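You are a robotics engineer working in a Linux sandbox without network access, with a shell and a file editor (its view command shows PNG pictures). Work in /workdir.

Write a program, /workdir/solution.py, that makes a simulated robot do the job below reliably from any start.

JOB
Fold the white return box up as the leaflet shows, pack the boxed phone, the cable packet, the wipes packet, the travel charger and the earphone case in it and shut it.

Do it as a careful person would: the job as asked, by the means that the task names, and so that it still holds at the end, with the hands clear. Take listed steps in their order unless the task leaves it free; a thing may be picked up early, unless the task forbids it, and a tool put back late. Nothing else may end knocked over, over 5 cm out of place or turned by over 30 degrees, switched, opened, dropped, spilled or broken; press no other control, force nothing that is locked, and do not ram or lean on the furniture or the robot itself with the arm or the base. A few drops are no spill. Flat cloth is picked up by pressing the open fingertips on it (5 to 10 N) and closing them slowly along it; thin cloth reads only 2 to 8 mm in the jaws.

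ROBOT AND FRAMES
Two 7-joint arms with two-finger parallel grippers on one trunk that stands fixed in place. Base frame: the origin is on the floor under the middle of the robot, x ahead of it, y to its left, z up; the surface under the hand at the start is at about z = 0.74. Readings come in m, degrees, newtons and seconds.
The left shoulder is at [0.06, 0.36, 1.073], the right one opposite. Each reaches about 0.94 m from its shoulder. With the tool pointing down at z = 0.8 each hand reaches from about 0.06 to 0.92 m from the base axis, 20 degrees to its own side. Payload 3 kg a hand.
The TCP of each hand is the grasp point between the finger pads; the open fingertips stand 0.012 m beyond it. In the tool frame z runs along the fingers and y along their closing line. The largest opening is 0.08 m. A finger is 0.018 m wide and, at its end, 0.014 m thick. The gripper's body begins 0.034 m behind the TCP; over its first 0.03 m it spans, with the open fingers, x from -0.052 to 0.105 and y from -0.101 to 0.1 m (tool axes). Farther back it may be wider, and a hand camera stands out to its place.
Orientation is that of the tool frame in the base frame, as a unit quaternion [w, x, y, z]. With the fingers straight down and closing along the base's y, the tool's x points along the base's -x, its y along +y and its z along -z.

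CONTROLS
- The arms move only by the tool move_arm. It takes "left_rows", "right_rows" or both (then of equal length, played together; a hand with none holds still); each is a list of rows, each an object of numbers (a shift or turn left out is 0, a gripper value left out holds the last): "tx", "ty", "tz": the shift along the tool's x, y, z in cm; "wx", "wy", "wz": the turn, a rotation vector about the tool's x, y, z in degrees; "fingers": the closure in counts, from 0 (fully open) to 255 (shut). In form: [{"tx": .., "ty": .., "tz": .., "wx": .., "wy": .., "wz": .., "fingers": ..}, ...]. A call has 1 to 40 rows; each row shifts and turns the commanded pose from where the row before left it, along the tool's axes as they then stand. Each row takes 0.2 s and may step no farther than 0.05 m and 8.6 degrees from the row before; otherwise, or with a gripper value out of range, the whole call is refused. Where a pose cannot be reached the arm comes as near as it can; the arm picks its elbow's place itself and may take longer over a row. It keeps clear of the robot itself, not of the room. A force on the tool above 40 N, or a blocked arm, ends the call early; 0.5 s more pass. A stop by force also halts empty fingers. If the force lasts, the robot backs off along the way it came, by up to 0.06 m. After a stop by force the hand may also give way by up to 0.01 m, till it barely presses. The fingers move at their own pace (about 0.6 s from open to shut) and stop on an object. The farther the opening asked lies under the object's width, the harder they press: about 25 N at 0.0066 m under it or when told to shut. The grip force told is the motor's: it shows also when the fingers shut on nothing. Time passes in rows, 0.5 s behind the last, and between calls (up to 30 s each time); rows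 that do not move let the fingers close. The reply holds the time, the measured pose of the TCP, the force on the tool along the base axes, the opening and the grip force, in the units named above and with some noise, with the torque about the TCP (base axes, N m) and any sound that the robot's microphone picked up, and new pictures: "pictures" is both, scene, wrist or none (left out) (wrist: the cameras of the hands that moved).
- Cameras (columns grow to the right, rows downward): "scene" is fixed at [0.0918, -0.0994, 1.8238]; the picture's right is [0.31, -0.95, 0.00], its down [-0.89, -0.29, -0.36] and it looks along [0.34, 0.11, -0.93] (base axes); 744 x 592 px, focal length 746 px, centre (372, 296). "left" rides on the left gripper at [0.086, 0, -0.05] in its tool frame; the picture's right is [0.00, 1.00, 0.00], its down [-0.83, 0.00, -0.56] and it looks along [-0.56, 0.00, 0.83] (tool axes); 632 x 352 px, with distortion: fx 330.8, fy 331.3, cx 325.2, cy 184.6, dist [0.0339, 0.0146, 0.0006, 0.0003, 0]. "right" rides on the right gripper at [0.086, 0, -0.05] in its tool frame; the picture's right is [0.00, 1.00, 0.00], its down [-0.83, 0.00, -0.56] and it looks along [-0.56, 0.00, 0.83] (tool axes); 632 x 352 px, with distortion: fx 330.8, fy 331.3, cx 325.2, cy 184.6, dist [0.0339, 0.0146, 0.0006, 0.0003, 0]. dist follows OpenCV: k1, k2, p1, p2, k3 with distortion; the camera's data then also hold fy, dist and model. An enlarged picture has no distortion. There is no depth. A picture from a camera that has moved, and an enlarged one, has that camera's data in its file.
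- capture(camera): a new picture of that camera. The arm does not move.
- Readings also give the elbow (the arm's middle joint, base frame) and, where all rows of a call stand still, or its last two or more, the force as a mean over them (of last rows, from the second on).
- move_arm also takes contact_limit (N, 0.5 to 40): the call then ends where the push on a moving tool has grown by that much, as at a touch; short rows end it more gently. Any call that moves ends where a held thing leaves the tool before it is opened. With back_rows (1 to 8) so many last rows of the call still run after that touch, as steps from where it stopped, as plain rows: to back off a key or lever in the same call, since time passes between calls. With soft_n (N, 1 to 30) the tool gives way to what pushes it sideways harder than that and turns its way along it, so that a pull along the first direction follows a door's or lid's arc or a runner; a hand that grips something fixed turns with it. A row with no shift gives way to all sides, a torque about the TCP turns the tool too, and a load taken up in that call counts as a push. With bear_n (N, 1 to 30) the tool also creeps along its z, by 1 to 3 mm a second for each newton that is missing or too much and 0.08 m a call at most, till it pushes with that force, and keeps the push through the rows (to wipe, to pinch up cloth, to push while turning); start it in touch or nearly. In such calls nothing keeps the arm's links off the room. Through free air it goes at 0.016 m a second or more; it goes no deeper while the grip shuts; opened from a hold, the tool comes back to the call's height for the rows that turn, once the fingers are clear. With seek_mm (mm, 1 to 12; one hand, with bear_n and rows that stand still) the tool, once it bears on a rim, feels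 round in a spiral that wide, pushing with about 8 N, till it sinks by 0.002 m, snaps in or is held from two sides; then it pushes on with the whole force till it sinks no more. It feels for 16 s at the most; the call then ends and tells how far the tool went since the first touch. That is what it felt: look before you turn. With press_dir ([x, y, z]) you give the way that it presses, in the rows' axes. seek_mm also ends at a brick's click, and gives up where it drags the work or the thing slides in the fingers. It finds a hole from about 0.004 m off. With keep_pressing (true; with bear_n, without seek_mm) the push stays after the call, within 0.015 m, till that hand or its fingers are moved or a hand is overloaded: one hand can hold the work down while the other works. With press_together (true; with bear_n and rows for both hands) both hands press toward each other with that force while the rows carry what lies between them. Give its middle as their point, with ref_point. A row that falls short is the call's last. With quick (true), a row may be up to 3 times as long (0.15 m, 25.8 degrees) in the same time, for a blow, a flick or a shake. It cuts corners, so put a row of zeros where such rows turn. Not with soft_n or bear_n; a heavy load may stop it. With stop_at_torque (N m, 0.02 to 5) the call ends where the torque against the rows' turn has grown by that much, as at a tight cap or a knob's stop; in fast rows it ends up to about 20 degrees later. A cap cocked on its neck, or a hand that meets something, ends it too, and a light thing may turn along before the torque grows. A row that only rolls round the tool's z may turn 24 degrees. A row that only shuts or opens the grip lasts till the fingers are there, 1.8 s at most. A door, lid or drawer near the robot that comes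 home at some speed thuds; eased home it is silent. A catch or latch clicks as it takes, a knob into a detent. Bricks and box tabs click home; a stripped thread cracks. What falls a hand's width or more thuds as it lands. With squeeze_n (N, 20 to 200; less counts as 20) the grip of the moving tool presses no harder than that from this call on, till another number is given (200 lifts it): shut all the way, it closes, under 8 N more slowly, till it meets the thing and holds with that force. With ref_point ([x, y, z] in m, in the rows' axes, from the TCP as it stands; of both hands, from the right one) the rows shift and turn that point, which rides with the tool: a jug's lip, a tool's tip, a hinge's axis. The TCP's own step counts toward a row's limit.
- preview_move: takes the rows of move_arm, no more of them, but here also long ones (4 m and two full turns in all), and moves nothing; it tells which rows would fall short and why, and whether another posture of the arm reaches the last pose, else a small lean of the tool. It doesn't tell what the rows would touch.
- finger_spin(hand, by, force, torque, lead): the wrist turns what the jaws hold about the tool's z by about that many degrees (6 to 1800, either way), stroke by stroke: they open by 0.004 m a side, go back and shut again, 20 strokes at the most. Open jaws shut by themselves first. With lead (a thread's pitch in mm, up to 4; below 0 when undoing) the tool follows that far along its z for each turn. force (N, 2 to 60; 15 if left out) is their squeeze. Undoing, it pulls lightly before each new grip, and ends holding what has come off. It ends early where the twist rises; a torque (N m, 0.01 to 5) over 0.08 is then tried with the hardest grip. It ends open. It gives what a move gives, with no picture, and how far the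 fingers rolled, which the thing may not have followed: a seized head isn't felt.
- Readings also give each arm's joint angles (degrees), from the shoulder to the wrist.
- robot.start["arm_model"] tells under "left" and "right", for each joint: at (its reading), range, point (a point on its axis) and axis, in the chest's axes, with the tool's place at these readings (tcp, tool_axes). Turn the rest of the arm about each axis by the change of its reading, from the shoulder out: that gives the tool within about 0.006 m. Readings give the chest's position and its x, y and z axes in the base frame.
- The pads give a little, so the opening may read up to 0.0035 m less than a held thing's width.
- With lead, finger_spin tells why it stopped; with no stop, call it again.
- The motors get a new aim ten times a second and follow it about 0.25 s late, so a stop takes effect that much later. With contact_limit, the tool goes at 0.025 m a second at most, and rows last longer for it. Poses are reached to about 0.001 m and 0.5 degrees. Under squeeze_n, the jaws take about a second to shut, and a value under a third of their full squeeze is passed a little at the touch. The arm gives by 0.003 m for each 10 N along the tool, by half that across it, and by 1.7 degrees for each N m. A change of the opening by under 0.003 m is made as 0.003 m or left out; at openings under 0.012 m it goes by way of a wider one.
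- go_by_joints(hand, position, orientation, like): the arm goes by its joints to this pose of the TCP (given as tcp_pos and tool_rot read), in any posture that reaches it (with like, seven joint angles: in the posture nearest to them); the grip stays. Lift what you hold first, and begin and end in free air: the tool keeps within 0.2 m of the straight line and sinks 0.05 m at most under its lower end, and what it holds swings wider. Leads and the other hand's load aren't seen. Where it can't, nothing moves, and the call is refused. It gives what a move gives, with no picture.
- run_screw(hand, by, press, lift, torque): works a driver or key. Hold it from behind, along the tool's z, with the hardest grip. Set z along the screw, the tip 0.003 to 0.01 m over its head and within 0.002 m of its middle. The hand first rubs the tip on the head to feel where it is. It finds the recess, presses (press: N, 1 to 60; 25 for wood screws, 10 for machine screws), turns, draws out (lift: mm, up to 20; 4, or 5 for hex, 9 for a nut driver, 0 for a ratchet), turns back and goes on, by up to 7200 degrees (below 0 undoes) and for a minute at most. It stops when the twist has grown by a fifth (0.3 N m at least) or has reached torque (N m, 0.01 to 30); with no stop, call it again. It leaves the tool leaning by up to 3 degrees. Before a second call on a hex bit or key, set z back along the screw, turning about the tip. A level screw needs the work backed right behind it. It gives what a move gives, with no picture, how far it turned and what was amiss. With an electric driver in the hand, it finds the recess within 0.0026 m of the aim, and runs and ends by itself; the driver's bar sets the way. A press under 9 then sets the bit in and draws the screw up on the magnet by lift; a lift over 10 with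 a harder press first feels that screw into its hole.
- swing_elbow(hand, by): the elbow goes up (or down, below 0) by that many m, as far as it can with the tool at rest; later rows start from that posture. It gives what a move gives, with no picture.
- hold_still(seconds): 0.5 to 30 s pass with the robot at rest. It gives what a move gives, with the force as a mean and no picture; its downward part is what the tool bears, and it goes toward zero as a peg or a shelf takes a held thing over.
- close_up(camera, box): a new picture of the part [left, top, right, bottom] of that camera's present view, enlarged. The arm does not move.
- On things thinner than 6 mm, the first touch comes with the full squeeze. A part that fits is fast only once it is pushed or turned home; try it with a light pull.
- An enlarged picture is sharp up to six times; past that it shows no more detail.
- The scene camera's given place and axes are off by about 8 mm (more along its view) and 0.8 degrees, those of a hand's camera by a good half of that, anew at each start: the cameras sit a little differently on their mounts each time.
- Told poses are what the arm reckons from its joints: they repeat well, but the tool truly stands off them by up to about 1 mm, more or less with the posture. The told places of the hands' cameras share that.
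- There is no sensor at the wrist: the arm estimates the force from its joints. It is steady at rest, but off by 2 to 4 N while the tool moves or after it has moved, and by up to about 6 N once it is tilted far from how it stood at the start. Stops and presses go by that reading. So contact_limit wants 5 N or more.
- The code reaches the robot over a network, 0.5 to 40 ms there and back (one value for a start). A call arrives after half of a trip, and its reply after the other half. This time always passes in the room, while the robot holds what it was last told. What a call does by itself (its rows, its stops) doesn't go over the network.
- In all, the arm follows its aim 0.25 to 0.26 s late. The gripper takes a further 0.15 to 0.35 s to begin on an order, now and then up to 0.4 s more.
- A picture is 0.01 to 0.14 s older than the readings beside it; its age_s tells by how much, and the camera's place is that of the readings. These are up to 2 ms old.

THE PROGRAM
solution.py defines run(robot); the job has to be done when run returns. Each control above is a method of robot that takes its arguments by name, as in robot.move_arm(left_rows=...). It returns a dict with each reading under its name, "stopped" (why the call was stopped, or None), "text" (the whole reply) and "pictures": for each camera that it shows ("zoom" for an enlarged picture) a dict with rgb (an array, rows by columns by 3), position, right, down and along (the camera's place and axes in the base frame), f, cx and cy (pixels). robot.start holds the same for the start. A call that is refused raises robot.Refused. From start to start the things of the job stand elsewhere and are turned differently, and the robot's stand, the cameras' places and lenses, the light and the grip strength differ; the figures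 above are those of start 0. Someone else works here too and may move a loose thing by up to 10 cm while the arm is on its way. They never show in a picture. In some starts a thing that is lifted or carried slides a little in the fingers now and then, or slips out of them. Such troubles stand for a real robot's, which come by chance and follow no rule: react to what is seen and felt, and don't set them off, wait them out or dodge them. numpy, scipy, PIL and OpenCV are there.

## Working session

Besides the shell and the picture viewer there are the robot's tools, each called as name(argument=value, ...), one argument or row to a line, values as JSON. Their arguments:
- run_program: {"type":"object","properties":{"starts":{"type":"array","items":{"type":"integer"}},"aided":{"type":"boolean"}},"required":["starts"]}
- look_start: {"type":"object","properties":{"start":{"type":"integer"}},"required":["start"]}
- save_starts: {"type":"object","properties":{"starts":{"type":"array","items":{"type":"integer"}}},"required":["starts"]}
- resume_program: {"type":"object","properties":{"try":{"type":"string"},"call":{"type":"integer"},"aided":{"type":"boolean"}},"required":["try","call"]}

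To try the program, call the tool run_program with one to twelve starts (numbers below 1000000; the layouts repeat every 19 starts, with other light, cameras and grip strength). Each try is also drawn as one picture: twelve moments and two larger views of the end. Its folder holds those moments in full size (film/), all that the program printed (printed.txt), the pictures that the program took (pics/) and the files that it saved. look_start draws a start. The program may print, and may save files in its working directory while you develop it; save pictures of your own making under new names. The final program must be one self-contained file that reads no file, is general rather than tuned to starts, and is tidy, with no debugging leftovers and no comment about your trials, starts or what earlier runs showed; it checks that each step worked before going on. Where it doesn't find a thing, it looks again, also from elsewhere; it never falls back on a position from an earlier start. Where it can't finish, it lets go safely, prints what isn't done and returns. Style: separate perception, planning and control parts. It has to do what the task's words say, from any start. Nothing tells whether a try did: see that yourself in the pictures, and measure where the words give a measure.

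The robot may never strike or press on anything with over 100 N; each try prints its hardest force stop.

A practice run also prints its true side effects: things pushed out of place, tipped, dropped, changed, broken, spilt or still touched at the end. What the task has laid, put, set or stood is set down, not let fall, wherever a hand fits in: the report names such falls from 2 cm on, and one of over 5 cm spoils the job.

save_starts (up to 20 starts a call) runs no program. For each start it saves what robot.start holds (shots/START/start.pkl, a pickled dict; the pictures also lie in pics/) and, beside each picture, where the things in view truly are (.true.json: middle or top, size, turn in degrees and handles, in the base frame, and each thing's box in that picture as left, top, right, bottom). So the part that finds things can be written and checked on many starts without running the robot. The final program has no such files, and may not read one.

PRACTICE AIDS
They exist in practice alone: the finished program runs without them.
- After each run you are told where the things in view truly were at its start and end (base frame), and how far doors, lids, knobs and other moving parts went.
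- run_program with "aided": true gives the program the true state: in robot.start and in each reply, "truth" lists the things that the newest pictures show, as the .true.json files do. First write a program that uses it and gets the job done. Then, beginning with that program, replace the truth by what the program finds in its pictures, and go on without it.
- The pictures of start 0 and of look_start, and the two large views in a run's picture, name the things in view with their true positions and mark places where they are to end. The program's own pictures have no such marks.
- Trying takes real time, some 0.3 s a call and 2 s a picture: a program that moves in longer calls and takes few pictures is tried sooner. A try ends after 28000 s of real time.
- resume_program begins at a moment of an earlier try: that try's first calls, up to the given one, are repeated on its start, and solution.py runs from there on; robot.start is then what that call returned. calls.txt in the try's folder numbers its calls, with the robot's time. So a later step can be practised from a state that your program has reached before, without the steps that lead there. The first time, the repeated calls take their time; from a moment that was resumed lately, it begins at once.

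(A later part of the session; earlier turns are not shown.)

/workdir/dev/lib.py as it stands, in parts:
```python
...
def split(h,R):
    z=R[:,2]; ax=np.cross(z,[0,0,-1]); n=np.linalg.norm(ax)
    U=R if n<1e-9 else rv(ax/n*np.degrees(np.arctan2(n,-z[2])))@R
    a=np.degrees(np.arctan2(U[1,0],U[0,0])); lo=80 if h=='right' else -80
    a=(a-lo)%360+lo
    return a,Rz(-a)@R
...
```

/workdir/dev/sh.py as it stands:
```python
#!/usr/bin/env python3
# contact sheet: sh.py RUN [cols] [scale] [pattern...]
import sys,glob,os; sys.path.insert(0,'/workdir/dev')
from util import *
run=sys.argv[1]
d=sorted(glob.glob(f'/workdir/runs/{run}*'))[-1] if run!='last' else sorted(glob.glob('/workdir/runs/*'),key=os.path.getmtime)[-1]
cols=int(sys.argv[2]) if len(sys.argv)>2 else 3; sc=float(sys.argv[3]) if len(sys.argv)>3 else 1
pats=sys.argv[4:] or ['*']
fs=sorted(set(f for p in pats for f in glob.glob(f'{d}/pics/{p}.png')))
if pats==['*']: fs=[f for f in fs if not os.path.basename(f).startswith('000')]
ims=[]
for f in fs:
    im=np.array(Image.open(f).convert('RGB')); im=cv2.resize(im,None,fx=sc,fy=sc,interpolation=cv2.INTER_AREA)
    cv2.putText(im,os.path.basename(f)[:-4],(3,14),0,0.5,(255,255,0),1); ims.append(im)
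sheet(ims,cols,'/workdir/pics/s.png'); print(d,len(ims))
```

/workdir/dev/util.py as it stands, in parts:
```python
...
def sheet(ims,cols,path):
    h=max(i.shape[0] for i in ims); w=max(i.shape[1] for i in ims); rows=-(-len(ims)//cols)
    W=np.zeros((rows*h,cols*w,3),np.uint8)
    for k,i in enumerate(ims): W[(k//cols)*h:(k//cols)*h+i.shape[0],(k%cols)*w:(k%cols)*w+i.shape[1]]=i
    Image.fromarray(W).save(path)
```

run_program(
  starts=[2,7,10,11],
  aided=true,
)

```text
start 2: the program ran to its end; ended at 524 s after 351 calls; force stops 2, the hardest at 48 N; side effects: rb box is still touched; rb box lid is still touched; picture: runs/051_start2/film.png
truly, at the start (base frame, m): white return box middle [0.573, -0.007, 0.741], turned 4.0 degrees; boxed phone middle [0.816, 0.343, 0.748], turned -33.0 degrees; white return box inside top [0.572, -0.005, 0.743], turned 4.0 degrees; cable packet middle [0.505, 0.399, 0.75], turned 13.0 degrees; wipes packet middle [0.612, -0.268, 0.749], turned -14.0 degrees; travel charger middle [0.509, -0.461, 0.751], turned 161.0 degrees; earphone case middle [0.779, -0.36, 0.751], turned -122.0 degrees; white return box right lid wing middle [0.674, 0.216, 0.741], turned to 0.0 degrees (shut 90.0, open 0.0); white return box lid middle [0.558, 0.204, 0.741], turned to 0.0 degrees (shut 90.0, open 0.0); white return box right back ear middle [0.693, 0.11, 0.741], turned to 0.0 degrees (shut 90.0, open 0.0); white return box lid flap middle [0.551, 0.302, 0.741], turned to 0.0 degrees (shut 90.0, open 0.0); white return box back wall middle [0.565, 0.101, 0.741], turned to -0.0 degrees (shut 90.0, open 0.0); white return box inner wall middle [0.584, -0.174, 0.741], turned to -0.0 degrees (shut 90.0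, open 0.0); white return box wall top middle [0.582, -0.145, 0.741], turned to -0.0 degrees (shut 90.0, open 0.0); white return box left lid wing middle [0.44, 0.199, 0.741], turned to 0.0 degrees (shut 90.0, open 0.0); white return box front wall middle [0.58, -0.115, 0.741], turned to -0.0 degrees (shut 90.0, open 0.0)
truly, at the end (base frame, m): white return box middle [0.594, -0.007, 0.772], turned 4.0 degrees; boxed phone middle [0.816, 0.343, 0.748], turned -33.0 degrees; cable packet middle [0.505, 0.399, 0.75], turned 13.0 degrees; wipes packet middle [0.604, -0.311, 0.749], turned -15.0 degrees; travel charger middle [0.509, -0.461, 0.751], turned 161.0 degrees; earphone case middle [0.779, -0.36, 0.751], turned -122.0 degrees; white return box back wall middle [0.586, 0.095, 0.742], turned to 19.4 degrees (shut 90.0, open 0.0); white return box lid middle [0.578, 0.198, 0.741], turned to 1.5 degrees (shut 90.0, open 0.0); white return box left lid wing middle [0.46, 0.192, 0.742], turned to 0.4 degrees (shut 90.0, open 0.0); white return box right lid wing middle [0.695, 0.21, 0.742], turned to 0.5 degrees (shut 90.0, open 0.0); white return box lid flap middle [0.57, 0.295, 0.749], turned to 20.9 degrees (shut 90.0, open 0.0); white return box left side middle [0.491, -0.006, 0.797], turned to 89.1 degrees (shut 90.0, open 0.0); white return box right side middle [0.694, 0.01, 0.797], turned to 89.4 degrees (shut 90.0, open 0.0); white return box inner wall middle [0.598, -0.067, 0.824], turned to 92.5 degrees (shut 90.0, open 0.0); white return box wall top middle [0.598, -0.062, 0.849], turned to 86.7 degrees (shut 90.0, open 0.0); white return box front wall middle [0.599, -0.074, 0.826], turned to 89.5 degrees (shut 90.0, open 0.0)
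truly, parts that move: white return box right lid wing turns from 90 (shut) to 0 (open) degrees: 0 at the start, 0 to 0.6 on the way, 0.5 at the end; white return box lid turns from 90 (shut) to 0 (open) degrees: 0 at the start, -0.1 to 29.3 on the way, 1.5 at the end; white return box right back ear turns from 90 (shut) to 0 (open) degrees: 0 at the start, -14.5 to 152.7 on the way, 89.2 at the end; white return box lid flap turns from 90 (shut) to 0 (open) degrees: 0 at the start, 0 to 25.9 on the way, 20.9 at the end; white return box back wall turns from 90 (shut) to 0 (open) degrees: -0 at the start, -0.5 to 21.6 on the way, 19.4 at the end; white return box inner wall turns from 90 (shut) to 0 (open) degrees: -0 at the start, -0 to 123.9 on the way, 92.5 at the end; white return box wall top turns from 90 (shut) to 0 (open) degrees: -0 at the start, -0.2 to 86.8 on the way, 86.7 at the end; white return box left lid wing turns from 90 (shut) to 0 (open) degrees: 0 at the start, 0 to 0.5 on the way, 0.4 at the end
Trouble folding the ear: the right hand stopped: stopped in row 12 (right hand): the force on the tool passed its limit at 45 N (the readings are from after the stop); the commanded pose is now the measured one.
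Trouble folding the front: the right hand stopped: stopped in row 23 (right hand): the force on the tool passed its limit at 48 N (the readings are from after the stop); the commanded pose is now the measured one.
Trouble folding the wing: the box is not in sight.

start 7: the program ran to its end; ended at 206 s after 143 calls; force stops 1, the hardest at 46 N; side effects: rb box lid is still touched; rb box right front ear is still touched; picture: runs/051_start7/film.png
truly, at the start (base frame, m): white return box middle [0.617, -0.097, 0.741], turned 163.0 degrees; boxed phone middle [0.515, 0.273, 0.748], turned -48.0 degrees; white return box inside top [0.617, -0.099, 0.743], turned 163.0 degrees; cable packet middle [0.71, 0.261, 0.75], turned 173.0 degrees; wipes packet middle [0.556, -0.524, 0.749], turned 81.0 degrees; travel charger middle [0.454, -0.46, 0.751], turned 85.0 degrees; earphone case middle [0.453, -0.599, 0.751], turned -152.0 degrees; white return box right front ear middle [0.526, 0.043, 0.741], turned to -0.0 degrees (shut 90.0, open 0.0); white return box right side middle [0.494, -0.06, 0.741], turned to 0.0 degrees (shut 90.0, open 0.0); white return box lid flap middle [0.527, -0.393, 0.741], turned to 0.0 degrees (shut 90.0, open 0.0); white return box lid middle [0.555, -0.299, 0.741], turned to 0.0 degrees (shut 90.0, open 0.0); white return box right lid wing middle [0.442, -0.268, 0.741], turned to 0.0 degrees (shut 90.0, open 0.0); white return box front wall middle [0.649, 0.006, 0.741], turned to -0.0 degrees (shut 90.0, open 0.0); white return box wall top middle [0.657, 0.035, 0.741], turned to -0.0 degrees (shut 90.0, open 0.0); white return box inner wall middle [0.666, 0.063, 0.741], turned to -0.0 degrees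 (shut 90.0, open 0.0); white return box left lid wing middle [0.667, -0.337, 0.741], turned to 0.0 degrees (shut 90.0, open 0.0)
truly, at the end (base frame, m): white return box middle [0.591, 0.019, 0.742], turned 176.0 degrees; boxed phone middle [0.522, 0.355, 0.748], turned -41.0 degrees; white return box inside top [0.591, 0.018, 0.744], turned 176.0 degrees; cable packet middle [0.646, 0.308, 0.75], turned 174.0 degrees; wipes packet middle [0.556, -0.524, 0.749], turned 81.0 degrees; white return box right front ear middle [0.516, 0.127, 0.768], turned to 34.0 degrees (shut 90.0, open 0.0); white return box back wall middle [0.583, -0.089, 0.742], turned to 0.5 degrees (shut 90.0, open 0.0); white return box lid middle [0.576, -0.191, 0.741], turned to -0.0 degrees (shut 90.0, open 0.0); white return box right back ear middle [0.48, -0.08, 0.768], turned to -8.6 degrees (shut 90.0, open 0.0); white return box left back ear middle [0.689, -0.096, 0.767], turned to 0.1 degrees (shut 90.0, open 0.0); white return box right side middle [0.493, 0.026, 0.769], turned to 96.1 degrees (shut 90.0, open 0.0); white return box front wall middle [0.599, 0.127, 0.742], turned to -2.1 degrees (shut 90.0, open 0.0); white return box wall top middle [0.601, 0.157, 0.742], turned to 0.9 degrees (shut 90.0, open 0.0); white return box right lid wing middle [0.458, -0.186, 0.742], turned to 0.9 degrees (shut 90.0, open 0.0); white return box inner wall middle [0.603, 0.186, 0.742], turned to 1.4 degrees (shut 90.0, open 0.0); white return box left lid wing middle [0.692, -0.203, 0.742], turned to 0.5 degrees (shut 90.0, open 0.0)
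truly, parts that move: white return box right front ear turns from 90 (shut) to 0 (open) degrees: -0 at the start, -24.6 to 34 on the way, 34 at the end; white return box right side turns from 90 (shut) to 0 (open) degrees: 0 at the start, 0 to 146.9 on the way, 96.1 at the end; white return box lid flap turns from 90 (shut) to 0 (open) degrees: 0 at the start, 0 to 0 on the way, 0 at the end; white return box lid turns from 90 (shut) to 0 (open) degrees: 0 at the start, -0.1 to 0.1 on the way, -0 at the end; white return box right lid wing turns from 90 (shut) to 0 (open) degrees: 0 at the start, 0 to 0.9 on the way, 0.9 at the end; white return box front wall turns from 90 (shut) to 0 (open) degrees: -0 at the start, -2.1 to 0.1 on the way, -2.1 at the end; white return box wall top turns from 90 (shut) to 0 (open) degrees: -0 at the start, -0 to 0.9 on the way, 0.9 at the end; white return box inner wall turns from 90 (shut) to 0 (open) degrees: -0 at the start, -0 to 1.4 on the way, 1.4 at the end
Trouble making room: the right hand stopped: stopped in row 1 (right hand): the force on the tool changed by as much as was asked; the commanded pose now lies on the row's line, as far along as the tool got.
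Trouble making room: there is no way to move the boxed phone.
Trouble folding the ear: the left hand stopped: stopped in row 11 (left hand): the force on the tool passed its limit at 46 N (the readings are from after the stop); the commanded pose is now the measured one.

start 10: the program ran to its end; ended at 172 s after 120 calls; force stops 0; side effects: none; picture: runs/051_start10/film.png
truly, at the start (base frame, m): white return box middle [0.554, 0.002, 0.741], turned 167.0 degrees; boxed phone middle [0.466, 0.348, 0.748], turned -63.0 degrees; white return box inside top [0.553, 0.0, 0.743], turned 167.0 degrees; cable packet middle [0.722, 0.277, 0.75], turned -42.0 degrees; wipes packet middle [0.713, -0.371, 0.749], turned -65.0 degrees; travel charger middle [0.76, -0.106, 0.751], turned 34.0 degrees; earphone case middle [0.553, -0.421, 0.751], turned 22.0 degrees; white return box lid flap middle [0.482, -0.3, 0.741], turned to 0.0 degrees (shut 90.0, open 0.0); white return box right front ear middle [0.454, 0.136, 0.741], turned to -0.0 degrees (shut 90.0, open 0.0); white return box left lid wing middle [0.619, -0.234, 0.741], turned to 0.0 degrees (shut 90.0, open 0.0); white return box inner wall middle [0.592, 0.165, 0.741], turned to -0.0 degrees (shut 90.0, open 0.0); white return box lid middle [0.505, -0.204, 0.741], turned to -0.0 degrees (shut 90.0, open 0.0); white return box wall top middle [0.586, 0.136, 0.741], turned to -0.0 degrees (shut 90.0, open 0.0); white return box front wall middle [0.579, 0.107, 0.741], turned to -0.0 degrees (shut 90.0, open 0.0); white return box right side middle [0.429, 0.031, 0.741], turned to 0.0 degrees (shut 90.0, open 0.0); white return box left back ear middle [0.654, -0.132, 0.741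], turned to 0.0 degrees (shut 90.0, open 0.0)
truly, at the end (base frame, m): white return box middle [0.563, 0.03, 0.742], turned 177.0 degrees; white return box inside top [0.563, 0.028, 0.743], turned 177.0 degrees; cable packet middle [0.722, 0.277, 0.75], turned -42.0 degrees; wipes packet middle [0.713, -0.371, 0.749], turned -65.0 degrees; travel charger middle [0.607, 0.327, 0.751], turned 34.0 degrees; earphone case middle [0.553, -0.421, 0.751], turned 22.0 degrees; white return box lid flap middle [0.546, -0.279, 0.742], turned to 0.0 degrees (shut 90.0, open 0.0); white return box right lid wing middle [0.434, -0.178, 0.742], turned to 0.0 degrees (shut 90.0, open 0.0); white return box inner wall middle [0.572, 0.197, 0.742], turned to -0.0 degrees (shut 90.0, open 0.0); white return box lid middle [0.552, -0.181, 0.741], turned to 0.0 degrees (shut 90.0, open 0.0); white return box right front ear middle [0.441, 0.144, 0.742], turned to 0.3 degrees (shut 90.0, open 0.0)
truly, parts that move: white return box lid flap turns from 90 (shut) to 0 (open) degrees: 0 at the start, 0 to 0 on the way, 0 at the end; white return box right front ear turns from 90 (shut) to 0 (open) degrees: -0 at the start, -0 to 0.5 on the way, 0.3 at the end; white return box left lid wing turns from 90 (shut) to 0 (open) degrees: 0 at the start, 0 to 0 on the way, 0 at the end; white return box inner wall turns from 90 (shut) to 0 (open) degrees: -0 at the start, -0 to -0 on the way, -0 at the end; white return box lid turns from 90 (shut) to 0 (open) degrees: -0 at the start, -0 to -0 on the way, 0 at the end; white return box wall top turns from 90 (shut) to 0 (open) degrees: -0 at the start, -0 to -0 on the way, -0 at the end; white return box front wall turns from 90 (shut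) to 0 (open) degrees: -0 at the start, -0 to -0 on the way, 0 at the end; white return box right side turns from 90 (shut) to 0 (open) degrees: 0 at the start, 0 to 0 on the way, 0 at the end
Stopped: no success in moving the flat box. Not done: lay the flat box between the hands; fold the sides up; fold the front ears in; raise the front wall; roll the front wall over and lock it; fold the back ears in; raise the back wall and the lid; fold the lid's wings and flap; pack the wipes packet; pack the earphone case; pack the travel charger; pack the cable packet; pack the boxed phone; shut the box.

start 11: the program ran to its end; ended at 290 s after 202 calls; force stops 3, the hardest at 40 N; side effects: rb box lid is still touched; rb box right front ear is still touched; picture: runs/051_start11/film.png
truly, at the start (base frame, m): white return box middle [0.616, -0.077, 0.741], turned -176.0 degrees; boxed phone middle [0.53, 0.256, 0.748], turned 130.0 degrees; white return box inside top [0.616, -0.079, 0.743], turned -176.0 degrees; cable packet middle [0.654, 0.288, 0.75], turned -129.0 degrees; wipes packet middle [0.818, -0.409, 0.749], turned 137.0 degrees; travel charger middle [0.734, -0.466, 0.751], turned 2.0 degrees; earphone case middle [0.632, -0.5, 0.751], turned -98.0 degrees; white return box right lid wing middle [0.515, -0.3, 0.741], turned to 0.0 degrees (shut 90.0, open 0.0); white return box inner wall middle [0.603, 0.09, 0.741], turned to -0.0 degrees (shut 90.0, open 0.0); white return box right back ear middle [0.496, -0.194, 0.741], turned to 0.0 degrees (shut 90.0, open 0.0); white return box wall top middle [0.605, 0.06, 0.741], turned to -0.0 degrees (shut 90.0, open 0.0); white return box lid flap middle [0.639, -0.386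, 0.741], turned to 0.0 degrees (shut 90.0, open 0.0); white return box lid middle [0.632, -0.288, 0.741], turned to 0.0 degrees (shut 90.0, open 0.0); white return box front wall middle [0.607, 0.03, 0.741], turned to -0.0 degrees (shut 90.0, open 0.0); white return box left front ear middle [0.735, 0.04, 0.741], turned to -0.0 degrees (shut 90.0, open 0.0); white return box back wall middle [0.624, -0.185, 0.741], turned to -0.0 degrees (shut 90.0, open 0.0)
truly, at the end (base frame, m): white return box middle [0.626, 0.016, 0.742], turned 175.0 degrees; boxed phone middle [0.797, 0.266, 0.748], turned 129.0 degrees; white return box inside top [0.626, 0.015, 0.743], turned 175.0 degrees; cable packet middle [0.639, 0.325, 0.75], turned -128.0 degrees; wipes packet middle [0.818, -0.409, 0.749], turned 137.0 degrees; travel charger middle [0.734, -0.466, 0.751], turned 2.0 degrees; earphone case middle [0.632, -0.5, 0.751], turned -98.0 degrees; white return box right front ear middle [0.551, 0.126, 0.767], turned to 32.3 degrees (shut 90.0, open 0.0); white return box back wall middle [0.617, -0.091, 0.742], turned to 0.2 degrees (shut 90.0, open 0.0); white return box lid middle [0.609, -0.194, 0.741], turned to 0.0 degrees (shut 90.0, open 0.0); white return box right back ear middle [0.514, -0.082, 0.768], turned to -7.8 degrees (shut 90.0, open 0.0); white return box left back ear middle [0.723, -0.099, 0.768], turned to 0.1 degrees (shut 90.0, open 0.0); white return box right side middle [0.527, 0.024, 0.768], turned to 94.6 degrees (shut 90.0, open 0.0); white return box front wall middle [0.634, 0.124, 0.742], turned to -0.8 degrees (shut 90.0, open 0.0); white return box wall top middle [0.637, 0.154, 0.742], turned to 1.2 degrees (shut 90.0, open 0.0);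 white return box right lid wing middle [0.492, -0.188, 0.742], turned to 0.4 degrees (shut 90.0, open 0.0)
truly, parts that move: white return box right lid wing turns from 90 (shut) to 0 (open) degrees: 0 at the start, 0 to 0.4 on the way, 0.4 at the end; white return box inner wall turns from 90 (shut) to 0 (open) degrees: -0 at the start, -0 to 0.1 on the way, 0.1 at the end; white return box right back ear turns from 90 (shut) to 0 (open) degrees: 0 at the start, -23.3 to 0.1 on the way, -7.8 at the end; white return box wall top turns from 90 (shut) to 0 (open) degrees: -0 at the start, -0.1 to 1.2 on the way, 1.2 at the end; white return box lid flap turns from 90 (shut) to 0 (open) degrees: 0 at the start, 0 to 0.1 on the way, 0.1 at the end; white return box lid turns from 90 (shut) to 0 (open) degrees: 0 at the start, -0.1 to 0.1 on the way, 0 at the end; white return box front wall turns from 90 (shut) to 0 (open) degrees: -0 at the start, -0.8 to 0.1 on the way, -0.8 at the end; white return box left front ear turns from 90 (shut) to 0 (open) degrees: -0 at the start, -12.2 to 0.1 on the way, -0.1 at the end
Trouble moving the flat box: the left or right hand stopped: stopped in row 4 (left hand): the force on the tool passed its limit at 40 N (the readings are from after the stop); the commanded pose is now the measured one.
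Trouble folding the side: the left hand stopped: stopped in row 7 (right hand): the force on the tool passed its limit at 40 N (the readings are from after the stop); the commanded pose is now the measured one.
Trouble folding the ear: the left hand stopped: stopped in row 11 (right hand): the force on the tool passed its limit at 40 N (the readings are from after the stop); the commanded pose is now the measured one.
```

```bash
cd /workdir; for s in 2 7; do echo == $s; cut -c1-210 runs/051_start$s/log.txt; done
```

```text
== 2
0 t0 == find the box
7 t6 room [0.386 -0.582 0.526] [0.842 0.034 7.000] box [0.573 -0.006 4.003]
7 t6 == set up the cameras
31 t46 calibrated err[-1.3 1.3] -0.0 work [0.572 -0.035 0.000]
31 t46 == find the things
33 t46 == lay the flat box between the hands
36 t50 sight move_thing wipes packet err[2.3 -0.2] -0.2 whole 1.00 true in box [22.0 -264.4 9.0] -18.0
40 t56 put wipes packet right [0.61 -0.27 165.77] -> [0.61 -0.31 165.31] lean 0
45 t61 sight put wipes packet err[1.8 -0.2] 0.0 whole 1.00 true in box [11.1 -306.8 9.0] -19.0
53 t72 look place_blank moved 0 err[-1.4 1.1] -0.0  cpu 0
66 t88 look shift_blank moved 3 err[-1.3 0.3] -0.4  cpu 0
66 t88 == fold the sides up
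86 t112 look lift moved 2 err[-0.6 0.5] 0.0 *side- 17/17 cpu 0
95 t126 look lift moved 1 err[-0.7 0.9] -0.5 *side+ 11/11 cpu 0
116 t156 look bend moved 0 err[-0.7 0.8] 0.4 *side+ 82/83 cpu 0
124 t173 look bend moved 1 err[-1.8 0.3] -0.1 *side- 82/83 cpu 0
124 t173 == fold the front ears in
127 t180 ! fold_ears stopped in row 12 (right hand): the force on the tool passed its limit at 45 N (the readings are from after the stop); the commanded pose is now the measured one 
127 t180 PRINT Trouble folding the ear: the right hand stopped: stopped in row 12 (right hand): the force on the tool passed its limit at 45 N (the readings are from after the stop); the commanded pose is now t
136 t188 look hold moved 26 err[-1.1 1.3] 0.1 side+ 79/83 cpu 1
142 t194 look hold moved 0 err[-1.0 1.3] 0.1 side+ 79/83 cpu 0
153 t216 look fold_ears moved 1 err[-0.5 1.2] 0.1 *ear-- 91/91 cpu 0
163 t236 look fold_ears moved 0 err[-0.8 1.0] 0.1 *ear+- 90/90 cpu 0
163 t236 == raise the front wall
186 t268 look lift moved 0 err[-1.2 0.6] 0.2 *inner 18/12 cpu 0
198 t293 look raise_front_wall moved 1 err[-1.0 1.6] 0.1 *inner 24/23 *front 46/46 cpu 1
198 t293 == roll the front wall over and lock it
216 t320 ! lock_front_wall stopped in row 23 (right hand): the force on the tool passed its limit at 48 N (the readings are from after the stop); the commanded pose is now the measured one 
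216 t320 PRINT Trouble folding the front: the right hand stopped: stopped in row 23 (right hand): the force on the tool passed its limit at 48 N (the readings are from after the stop); the commanded pose is now
226 t333 look hold moved 3 err[-1.0 0.8] 0.2  cpu 0
250 t373 ! lock_front_wall>wait  heard: click, click
255 t381 look lock_front_wall moved 1 err[-0.5 1.5] 0.2 inner 95/99 top 85/80 *front 89/90 cpu 0
255 t381 == fold the back ears in
261 t388 look hold moved 1 err[-0.8 0.5] 0.2 inner 95/99 top 85/80 cpu 0
267 t394 look hold moved 0 err[-0.6 0.6] 0.2 side- 78/89 cpu 0
277 t414 look fold_ears moved 1 err[-1.0 1.0] 0.3 *ear-+ 108/91 cpu 0
287 t435 look fold_ears moved 0 err[-1.0 0.8] 0.3 ear-+ 106/91 *ear++ 100/90 cpu 0
287 t435 == raise the back wall and the lid
294 t445 look hold moved 0 err[-0.9 0.9] 0.3 ear-+ 104/91 ear++ 99/90 cpu 0
300 t452 look hold moved 0 err[-0.9 1.0] 0.3 ear-+ 104/91 ear++ 99/90 cpu 0
310 t470 look lift moved 1 err[-0.3 1.4] 0.4 ear-+ 104/91 ear++ 99/90 *flap 19/19 cpu 0
319 t482 look hold moved 0 err[-0.6 1.2] 0.3 ear-+ 104/91 ear++ 99/90 cpu 0
325 t488 look hold moved 0 err[-0.6 1.0] 0.3 ear-+ 103/91 ear++ 99/90 cpu 0
332 t501 look raise_lid moved 1 err[-1.7 2.0] 0.1 ear-+ 102/91 ear++ 100/90 lid 4/10 *back 22/-0 cpu 0
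332 t501 == fold the lid's wings and flap
340 t510 look hold moved 1 err[-1.0 2.1] 0.3 ear-+ 97/91 ear++ 101/90 cpu 0
346 t518 look fold_lid_rims>lift>hold>look NOT FOUND
349 t521 look fold_lid_rims>lift>hold>look NOT FOUND
351 t524 look fold_lid_rims>lift>hold>look NOT FOUND
351 t524 PRINT Trouble folding the wing: the box is not in sight.
351 t524 end cpu 24 side+ 89 side- 89 front 90 top 87 inner 92 back 19 lid 2 flap 21 wing+ 0 wing- 0 ear++ 89 ear+- 90 ear-+ 91 ear-- 90
== 7
0 t0 == find the box
7 t5 room [0.386 -0.682 0.426] [0.838 -0.010 -5.000] box [0.616 -0.098 162.952]
7 t5 == set up the cameras
30 t45 calibrated err[-0.2 -1.0] -0.2 work [0.572 0.035 180.000]
30 t45 == find the things
32 t45 == lay the flat box between the hands
35 t49 sight move_thing cable packet err[0.0 -0.8] 0.1 whole 1.00 true in box [17.1 -370.5 10.0] 10.2
39 t55 put cable packet left [0.71 0.26 173.12] -> [0.65 0.31 173.79] lean 0
44 t61 sight put cable packet err[0.0 -0.9] -0.4 whole 1.00 true in box [92.1 -396.5 10.0] 11.2
51 t72 sight move_thing boxed phone err[-1.1 0.7] 0.3 whole 1.00 true in box [207.0 -324.4 8.0] -30.8
53 t74 PRINT Trouble making room: the right hand stopped: stopped in row 1 (right hand): the force on the tool changed by as much as was asked; the commanded pose now lies on the row's line, as far along as the
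61 t80 sight move_thing boxed phone err[0.0 0.6] -0.8 whole 0.47 true in box [224.5 -404.8 8.0] -23.8
61 t80 PRINT Trouble making room: there is no way to move the boxed phone.
70 t94 look place_blank moved 1 err[0.6 -0.9] -0.3  cpu 0
83 t114 look shift_blank moved 4 err[0.4 -1.0] -0.4  cpu 0
83 t114 == fold the sides up
102 t138 look lift moved 2 err[0.1 -1.0] 0.3 *side+ 19/18 cpu 0
111 t152 look lift moved 2 err[0.4 -1.0] -0.2 *side- 11/10 cpu 0
132 t183 look bend moved 0 err[0.5 -0.5] -0.2 *side- 81/82 cpu 0
140 t199 look bend moved 2 err[1.8 -1.4] 0.2 *side+ 82/85 cpu 0
140 t199 == fold the front ears in
143 t206 ! fold_ears stopped in row 11 (left hand): the force on the tool passed its limit at 46 N (the readings are from after the stop); the commanded pose is now the measured one 
143 t206 PRINT Trouble folding the ear: the left hand stopped: stopped in row 11 (left hand): the force on the tool passed its limit at 46 N (the readings are from after the stop); the commanded pose is now the
143 t206 end cpu 12 side+ 96 side- 82 front -2 top 1 inner 1 back 0 lid -0 flap 0 wing+ 1 wing- 0 ear++ -9 ear+- 34 ear-+ 0 ear-- -0
```

```bash
cd /workdir; for s in 10 11; do echo == $s; cut -c1-170 runs/051_start$s/log.txt; done
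```

```text
== 10
0 t0 == find the box
7 t5 room [0.386 -0.582 0.526] [0.854 0.014 0.000] box [0.552 0.001 166.477]
7 t5 == set up the cameras
30 t42 calibrated err[-0.5 0.9] -0.3 work [0.572 0.035 180.000]
30 t42 == find the things
38 t49 == lay the flat box between the hands
42 t57 sight move_thing travel charger err[-0.1 0.3] -0.2 whole 1.00 true in box [-226.0 58.4 11.0] 47.3
46 t62 put travel charger left [0.76 -0.11 33.79] -> [0.61 0.33 34.66] lean 15
51 t71 sight put travel charger err[-0.5 1.9] 0.1 whole 1.00 true in box [22.6 -327.7 11.0] 47.3
59 t82 look place_blank moved 1 err[-0.7 0.4] -0.4  cpu 0
72 t101 look shift_blank moved 10 err[0.1 1.1] -0.2  cpu 0
80 t116 look place_blank moved 1 err[-0.0 0.3] -0.3  cpu 0
93 t132 look shift_blank moved 10 err[-0.0 1.1] -0.1  cpu 0
101 t146 look place_blank moved 1 err[-0.1 0.4] -0.3  cpu 0
114 t162 look shift_blank moved 10 err[-0.3 1.1] -0.1  cpu 0
114 t162 PRINT Stopped: no success in moving the flat box. Not done: lay the flat box between the hands; fold the sides up; fold the front ears in; raise the front wall; 
120 t172 end cpu 12 side+ 0 side- 0 front 0 top -0 inner -0 back -0 lid 0 flap 0 wing+ 0 wing- 0 ear++ 0 ear+- 0 ear-+ 0 ear-- 0
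== 11
0 t0 == find the box
7 t6 room [0.438 -0.686 0.422] [0.882 -0.182 -3.000] box [0.617 -0.083 184.316]
7 t6 == set up the cameras
32 t48 calibrated err[-0.3 -1.2] 0.4 work [0.609 0.035 180.000]
32 t48 == find the things
34 t48 == lay the flat box between the hands
37 t54 sight move_thing cable packet err[0.4 -0.9] 0.4 whole 1.00 true in box [-66.1 -362.3 10.0] 46.6
41 t59 put cable packet left [0.65 0.29 51.41] -> [0.64 0.32 51.58] lean 0
46 t65 sight put cable packet err[0.3 -1.0] -0.2 whole 1.00 true in box [-54.0 -400.3 10.0] 47.6
51 t72 sight move_thing boxed phone err[1.0 -1.9] -0.1 whole 1.00 true in box [60.0 -339.8 8.0] -54.4
55 t78 put boxed phone left [0.53 0.25 -50.08] -> [0.80 0.26 -50.71] lean 0
60 t87 sight put boxed phone err[0.8 -2.3] 0.4 whole 1.00 true in box [-207.0 -329.4 8.0] -55.4
69 t104 look place_blank moved 0 err[-0.2 -0.9] 0.3  cpu 0
82 t122 look shift_blank moved 14 err[0.7 -0.5] 0.4  cpu 0
90 t138 look place_blank moved 1 err[0.6 0.0] 0.2  cpu 0
93 t142 ! place_blank>shift_blank stopped in row 4 (left hand): the force on the tool passed its limit at 40 N (the readings are from after the stop); the commanded pose 
93 t142 PRINT Trouble moving the flat box: the left or right hand stopped: stopped in row 4 (left hand): the force on the tool passed its limit at 40 N (the readings are 
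107 t162 look place_blank moved 1 err[0.6 -0.6] -0.0  cpu 0
120 t178 look shift_blank moved 5 err[0.2 -1.1] 0.5  cpu 0
120 t178 == fold the sides up
136 t197 ! fold_sides>lift stopped in row 7 (right hand): the force on the tool passed its limit at 40 N (the readings are from after the stop); the commanded pose is now
136 t197 PRINT Trouble folding the side: the left hand stopped: stopped in row 7 (right hand): the force on the tool passed its limit at 40 N (the readings are from after
147 t207 look hold moved 3 err[0.6 -1.3] -0.2  cpu 0
162 t225 look lift moved 3 err[0.9 -0.9] 0.3 *side+ 17/17 cpu 0
171 t239 look lift moved 1 err[0.2 -0.5] 0.6 *side- 18/17 cpu 0
191 t268 look bend moved 0 err[0.6 -0.1] -0.4 *side- 82/82 cpu 0
199 t284 look bend moved 2 err[2.3 -1.0] 1.1 *side+ 82/84 cpu 0
199 t284 == fold the front ears in
202 t290 ! fold_ears stopped in row 11 (right hand): the force on the tool passed its limit at 40 N (the readings are from after the stop); the commanded pose is now the 
202 t290 PRINT Trouble folding the ear: the left hand stopped: stopped in row 11 (right hand): the force on the tool passed its limit at 40 N (the readings are from after
202 t290 end cpu 13 side+ 95 side- 82 front -1 top 1 inner 0 back 0 lid 0 flap 0 wing+ 0 wing- 0 ear++ -8 ear+- 32 ear-+ 0 ear-- -0
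```

```bash
cd /workdir; grep -n "def ear" -A32 dev/steps.py | head -70; sed -n '/^14[1-3] /p' runs/051_start7/moves.txt | cut -c1-200; head -c 600 runs/051_start7/trace.txt; echo; wc runs/051_start7/trace.txt runs/051_start7/joints.txt;  head -c 700 runs/051_start7/joints.txt
```

```text
76:    def ear(s,h,sx,sy,e1=153,stay=5,z=.020,xh=.1025):
77-        R=tool(Y*sy); w=.054
78-        def corner(e,rho):
79-            c,n=cs(e); return V(xh,.078)+rho*V(-n,c)+.0015*V(c,n)
80-        def at(e,rho=.044):
81-            k=corner(e,rho); lam=11*np.clip((100-e)/40,0,1); Q=tool(Y*sy,X*sx,lam); c,n=cs(lam)
82-            return V(sx*(k[0]+.0135*(1-np.clip((e-80)/20,0,1))),sy*(k[1]+.009),z)+V(sx*c,0,-n)*w/2-Q[:,2]*TIP,Q
83-        k=corner(e1,.044); out=xh+.001; end=V(sx*(k[0]+out)/2,sy*(k[1]+.009),z+TIP)
84-        a,Q=at(-15,.036); a=a+X*sx*.012
85-        s.go(h,[(V(*a[:2],.085),Q,w),(a,Q)])
86-        s.go(h,[at(e,.036+.008*np.clip(e/60,0,1)) for e in np.linspace(-5,115,11)]+[(end,R)],step=.01)
87-        s.go(h,[(None,None,out-k[0])]); s.wait(stay); s.look('  ear',h)
88-        s.go(h,[(None,None,w)])
89-        s.go(h,[at(e) for e in np.linspace(115,70,4)]+[(at(70)[0]+UP*.06,R)]); s.look('  rel',h)
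90-    def resumed(s,h):
91-        p,R=s.at(h); s.go(h,[(p+UP*.03,None)]); s.b.sync(h)
92-    def sides(s):
93-        F,L=s.F,s.L
94-        s.swing(F,[(V(-s.far*.1,-.14,.14),tool(-Y))])
95-        s.swing(L,[(V(0,.04,.1),tool(Y,Y,25)),(V(0,0,.02),tool(Y,Y,25))])
96-        s.hold(L,(0,0),tool(Y,Y,25))
97-        for k in (-s.far,s.far):
98-            print('SIDE',k); s.go(F,[(V(k*.12,-.1,.09),tool(-Y))])
99-            s.lift(F,V(k*.1015,-.065,0),k*X,.053,-Y); s.go(F,[(s.at(F)[0]-Y*.035,None)])
100-        s.up(L,.04); s.locate()
101-        s.hold(L,(0,.165),tool(Y,Y,15))
102-        for k in (s.far,-s.far):
103-            print('OVER',k); s.over(F,V(k*.1015,.02,0),k*X,.053,-Y,30,132)
104-        for k in (-s.far,s.far):
105-            print('EAR',k); s.ear(F,k,-1)
106-        s.look('end')
107-    def finger(s,y,z,w,cam): return V(0,y-w/2,z+TIP),tool(cam),w
108-    def front(s):
141 t201.1 move_arm fold_ears>approach>travel l [145.2 -122.0 113.6] F[0 1 2] w19.9 q[-4 5 28 156 -35 12 -33]  
142 t203.0 move_arm fold_ears l [145.5 -121.0 30.0] F[-1 -0 0] w19.9 q[8 23 10 145 -77 7 3]  
143 t205.5 move_arm fold_ears l [98.9 -110.4 33.4] F[1 0 -1] w53.9 q[-1 27 21 140 -54 15 -18] stopped in row 11 (left hand): the force on the tool passed its limit at 46 N (the readings are from after

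0 0 0 totalhead: cannot open 'runs/051_start7/trace.txt' for reading: No such file or directory
wc: runs/051_start7/trace.txt: No such file or directory
wc: runs/051_start7/joints.txt: No such file or directory
head: cannot open 'runs/051_start7/joints.txt' for reading: No such file or directory
```

```bash
cd /workdir; awk '$1>=325 && $1<=346' runs/051_start2/moves.txt | cut -c1-170; python3 dev/sh.py 051_start2 3 0.6 '324_*' '332_*' '340_*' '346_*' '349_*' '351_*' 2>&1 | tail -1; ls runs/051_start2/pics | tail -14 | grep png
```

```text
325 t487.6 capture raise_lid>hold>look>view>picture   
326 t489.6 move_arm raise_lid>approach>travel l [-0.6 357.7 115.1] F[-2 -2 -2] w59.7 q[-51 22 47 137 4 28 -94]  
327 t491.7 go_by_joints raise_lid>approach>travel>get_ready>swing l [-0.0 358.3 115.0] F[-2 -2 -1] w59.7 q[-30 17 28 136 20 30 -106]  
328 t496.4 move_arm raise_lid l [-0.7 80.0 239.1] F[-2 -0 -1] w59.7 q[-5 15 34 119 3 43 -61]  
329 t498.0 hold_still raise_lid>wait l [-0.4 80.1 239.2] F[-3 0 -1] w59.5 q[-5 15 34 119 3 43 -61] | r [0.7 -79.6 70.8] F[-3 0 25] w79.6 q[-8 37 30 119 40 27 -114]  
330 t500.1 move_arm raise_lid l [-0.5 297.2 222.5] F[-2 -2 -1] w59.7 q[-21 3 27 134 16 43 -92]  
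331 t501.0 move_arm raise_lid>look>watch>approach>travel l [-0.6 280.7 160.1] F[-3 -1 -2] w79.7 q[-14 12 24 134 -8 36 -70]  
332 t501.0 capture raise_lid>look>view>picture   
333 t502.8 move_arm fold_lid_rims>lift>hold>release>watch>approach>travel>rise r [1.1 -79.9 179.9] F[1 -1 -2] w79.6 q[-10 22 32 121 39 37 -106]  
334 t504.4 move_arm fold_lid_rims>lift>hold>release>watch>approach>travel r [0.4 -130.0 180.3] F[0 -1 -0] w79.6 q[9 18 13 119 -6 44 -68]  
335 t505.6 go_by_joints fold_lid_rims>lift>hold>release>watch>approach>travel>get_ready>swing r [-0.5 -129.6 180.0] F[1 -0 -1] w79.6 q[-6 20 29 119 -14 44 -62]  
336 t506.5 move_arm fold_lid_rims>lift>hold>watch>approach>travel>rise l [-1.2 279.2 179.1] F[-2 -3 -3] w79.7 q[-15 9 25 133 -6 39 -71]  
337 t507.2 move_arm fold_lid_rims>lift>hold>watch>approach>travel l [0.5 280.0 179.8] F[-2 -2 -1] w79.7 q[-15 9 25 133 -6 39 -71]  
338 t509.2 move_arm fold_lid_rims>lift>hold>approach>travel r [-0.3 141.9 179.6] F[0 -1 0] w79.6 q[7 40 38 100 -4 33 -56]  
339 t510.5 go_by_joints fold_lid_rims>lift>hold>approach>travel>get_ready>swing r [-0.7 142.3 179.6] F[0 -1 1] w79.6 q[-5 50 54 99 -28 36 -41]  
340 t510.5 capture fold_lid_rims>lift>hold>look>view>picture   
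341 t512.3 move_arm fold_lid_rims>lift>hold>press r [-0.4 133.0 90.3] F[1 -1 -0] w79.6 q[-2 56 47 98 -31 29 -42]  
342 t515.6 move_arm fold_lid_rims>lift>hold>press r [-0.1 142.3 23.2] F[-1 -0 1] w79.4 q[3 64 42 94 -33 25 -43]  
343 t516.3 move_arm fold_lid_rims>lift>hold>press r [-0.6 142.4 18.8] F[-1 -0 1] w79.6 q[4 64 42 93 -33 24 -43]  
344 t517.2 move_arm fold_lid_rims>lift>hold>press r [-0.0 142.6 17.5] F[-4 -2 12] w79.6 q[4 64 41 93 -33 24 -43]  
345 t518.3 move_arm fold_lid_rims>lift>hold>press r [-0.0 142.6 17.3] F[-6 -2 25] w79.6 q[4 65 42 93 -33 24 -43]  
346 t518.3 capture fold_lid_rims>lift>hold>look>view>picture   
ValueError: max() iterable argument is empty
363_left.png
369_left.png
377_left.png
385_left.png
391_left.png
394_left.png
397_left.png
```

```bash
cd /workdir; tail -22 runs/051_start2/calls.txt | tr '\n' ';'; ls runs/051_start2/pics | grep png | tr '\n' ' '; cat dev/sh.py; ls runs/051_start2 runs/051_start2/film
```

```text
330 500.1 s move_arm;331 501.0 s move_arm;332 501.0 s capture;333 502.8 s move_arm;334 504.4 s move_arm;335 505.6 s go_by_joints;336 506.5 s move_arm;337 507.2 s move_arm;338 509.2 s move_arm;339 510.5 s go_by_joints;340 510.5 s capture;341 512.3 s move_arm;342 515.6 s move_arm;343 516.3 s move_arm;344 517.2 s move_arm;345 518.3 s move_arm;346 518.3 s capture;347 520.1 s move_arm;348 521.2 s move_arm;349 521.3 s capture;350 524.0 s move_arm;351 524.1 s capture;000_left.png 000_right.png 000_scene.png 003_left.png 004_right.png 007_left.png 008_right.png 012_right.png 014_right.png 017_right.png 020_right.png 023_right.png 025_left.png 028_left.png 031_left.png 034_left.png 038_left.png 039_left.png 040_right.png 043_right.png 054_right.png 063_right.png 064_left.png 080_right.png 086_right.png 093_right.png 104_right.png 115_right.png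 123_right.png 130_right.png 140_right.png 149_right.png 163_right.png 169_right.png 182_right.png 194_right.png 200_right.png 207_right.png 219_right.png 233_right.png 242_right.png 248_right.png 263_right.png 270_right.png 295_right.png 301_left.png 307_left.png 318_left.png 329_left.png 337_left.png 343_left.png 354_left.png 363_left.png 369_left.png 377_left.png 385_left.png 391_left.png 394_left.png 397_left.png #!/usr/bin/env python3
# contact sheet: sh.py RUN [cols] [scale] [pattern...]
import sys,glob,os; sys.path.insert(0,'/workdir/dev')
from util import *
run=sys.argv[1]
d=sorted(glob.glob(f'/workdir/runs/{run}*'))[-1] if run!='last' else sorted(glob.glob('/workdir/runs/*'),key=os.path.getmtime)[-1]
cols=int(sys.argv[2]) if len(sys.argv)>2 else 3; sc=float(sys.argv[3]) if len(sys.argv)>3 else 1
pats=sys.argv[4:] or ['*']
fs=sorted(set(f for p in pats for f in glob.glob(f'{d}/pics/{p}.png')))
if pats==['*']: fs=[f for f in fs if not os.path.basename(f).startswith('000')]
ims=[]
for f in fs:
    im=np.array(Image.open(f).convert('RGB')); im=cv2.resize(im,None,fx=sc,fy=sc,interpolation=cv2.INTER_AREA)
    cv2.putText(im,os.path.basename(f)[:-4],(3,14),0,0.5,(255,255,0),1); ims.append(im)
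sheet(ims,cols,'/workdir/pics/s.png'); print(d,len(ims))
runs/051_start2:
calls.txt
checks.pkl
film
film.png
log.txt
looks.pkl
moves.txt
pics
printed.txt
solution.py

runs/051_start2/film:
00_0s.png
01_28s.png
02_57s.png
03_80s.png
04_103s.png
05_130s.png
06_177s.png
07_220s.png
08_273s.png
09_338s.png
10_445s.png
11_524s.png
```

```bash
cd /workdir; cat >> dev/util.py <<'E'
import glob,os
def rundir(r): return f'/workdir/runs/{r}'
def picmap(r):
    d=rundir(r); calls=[int(l.split()[0]) for l in open(d+'/calls.txt') if l.split()[-1] in('capture','close_up')]
    fs=[f for f in sorted(glob.glob(d+'/pics/*.png'),key=lambda f:int(os.path.basename(f).split('_')[0])) if not os.path.basename(f).startswith('000')]
    return dict(zip(calls[::-1],fs[::-1]))
E
cat > dev/pv.py <<'E'
#!/usr/bin/env python3
# pv.py RUN cols scale CALL... (call numbers of captures; fN = film frame) -> pics/s.png
import sys; sys.path.insert(0,'/workdir/dev')
from util import *
run,cols,sc=sys.argv[1],int(sys.argv[2]),float(sys.argv[3]); ims=[]
for a in sys.argv[4:]:
    r=run
    if ':' in a: r,a=a.split(':')
    f=sorted(glob.glob(rundir(r)+'/film/*.png'))[int(a[1:])] if a[0]=='f' else picmap(r)[int(a)]
    im=np.array(Image.open(f).convert('RGB')); k=sc*632/im.shape[1]; im=cv2.resize(im,None,fx=k,fy=k,interpolation=cv2.INTER_AREA)
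    cv2.putText(im,a,(3,14),0,0.5,(255,255,0),1); ims.append(im)
sheet(ims,cols,'/workdir/pics/s.png')
E
python3 dev/pv.py 051_start2 3 0.6 325 332 340 346 351 f11
```

```text
(no output)
```

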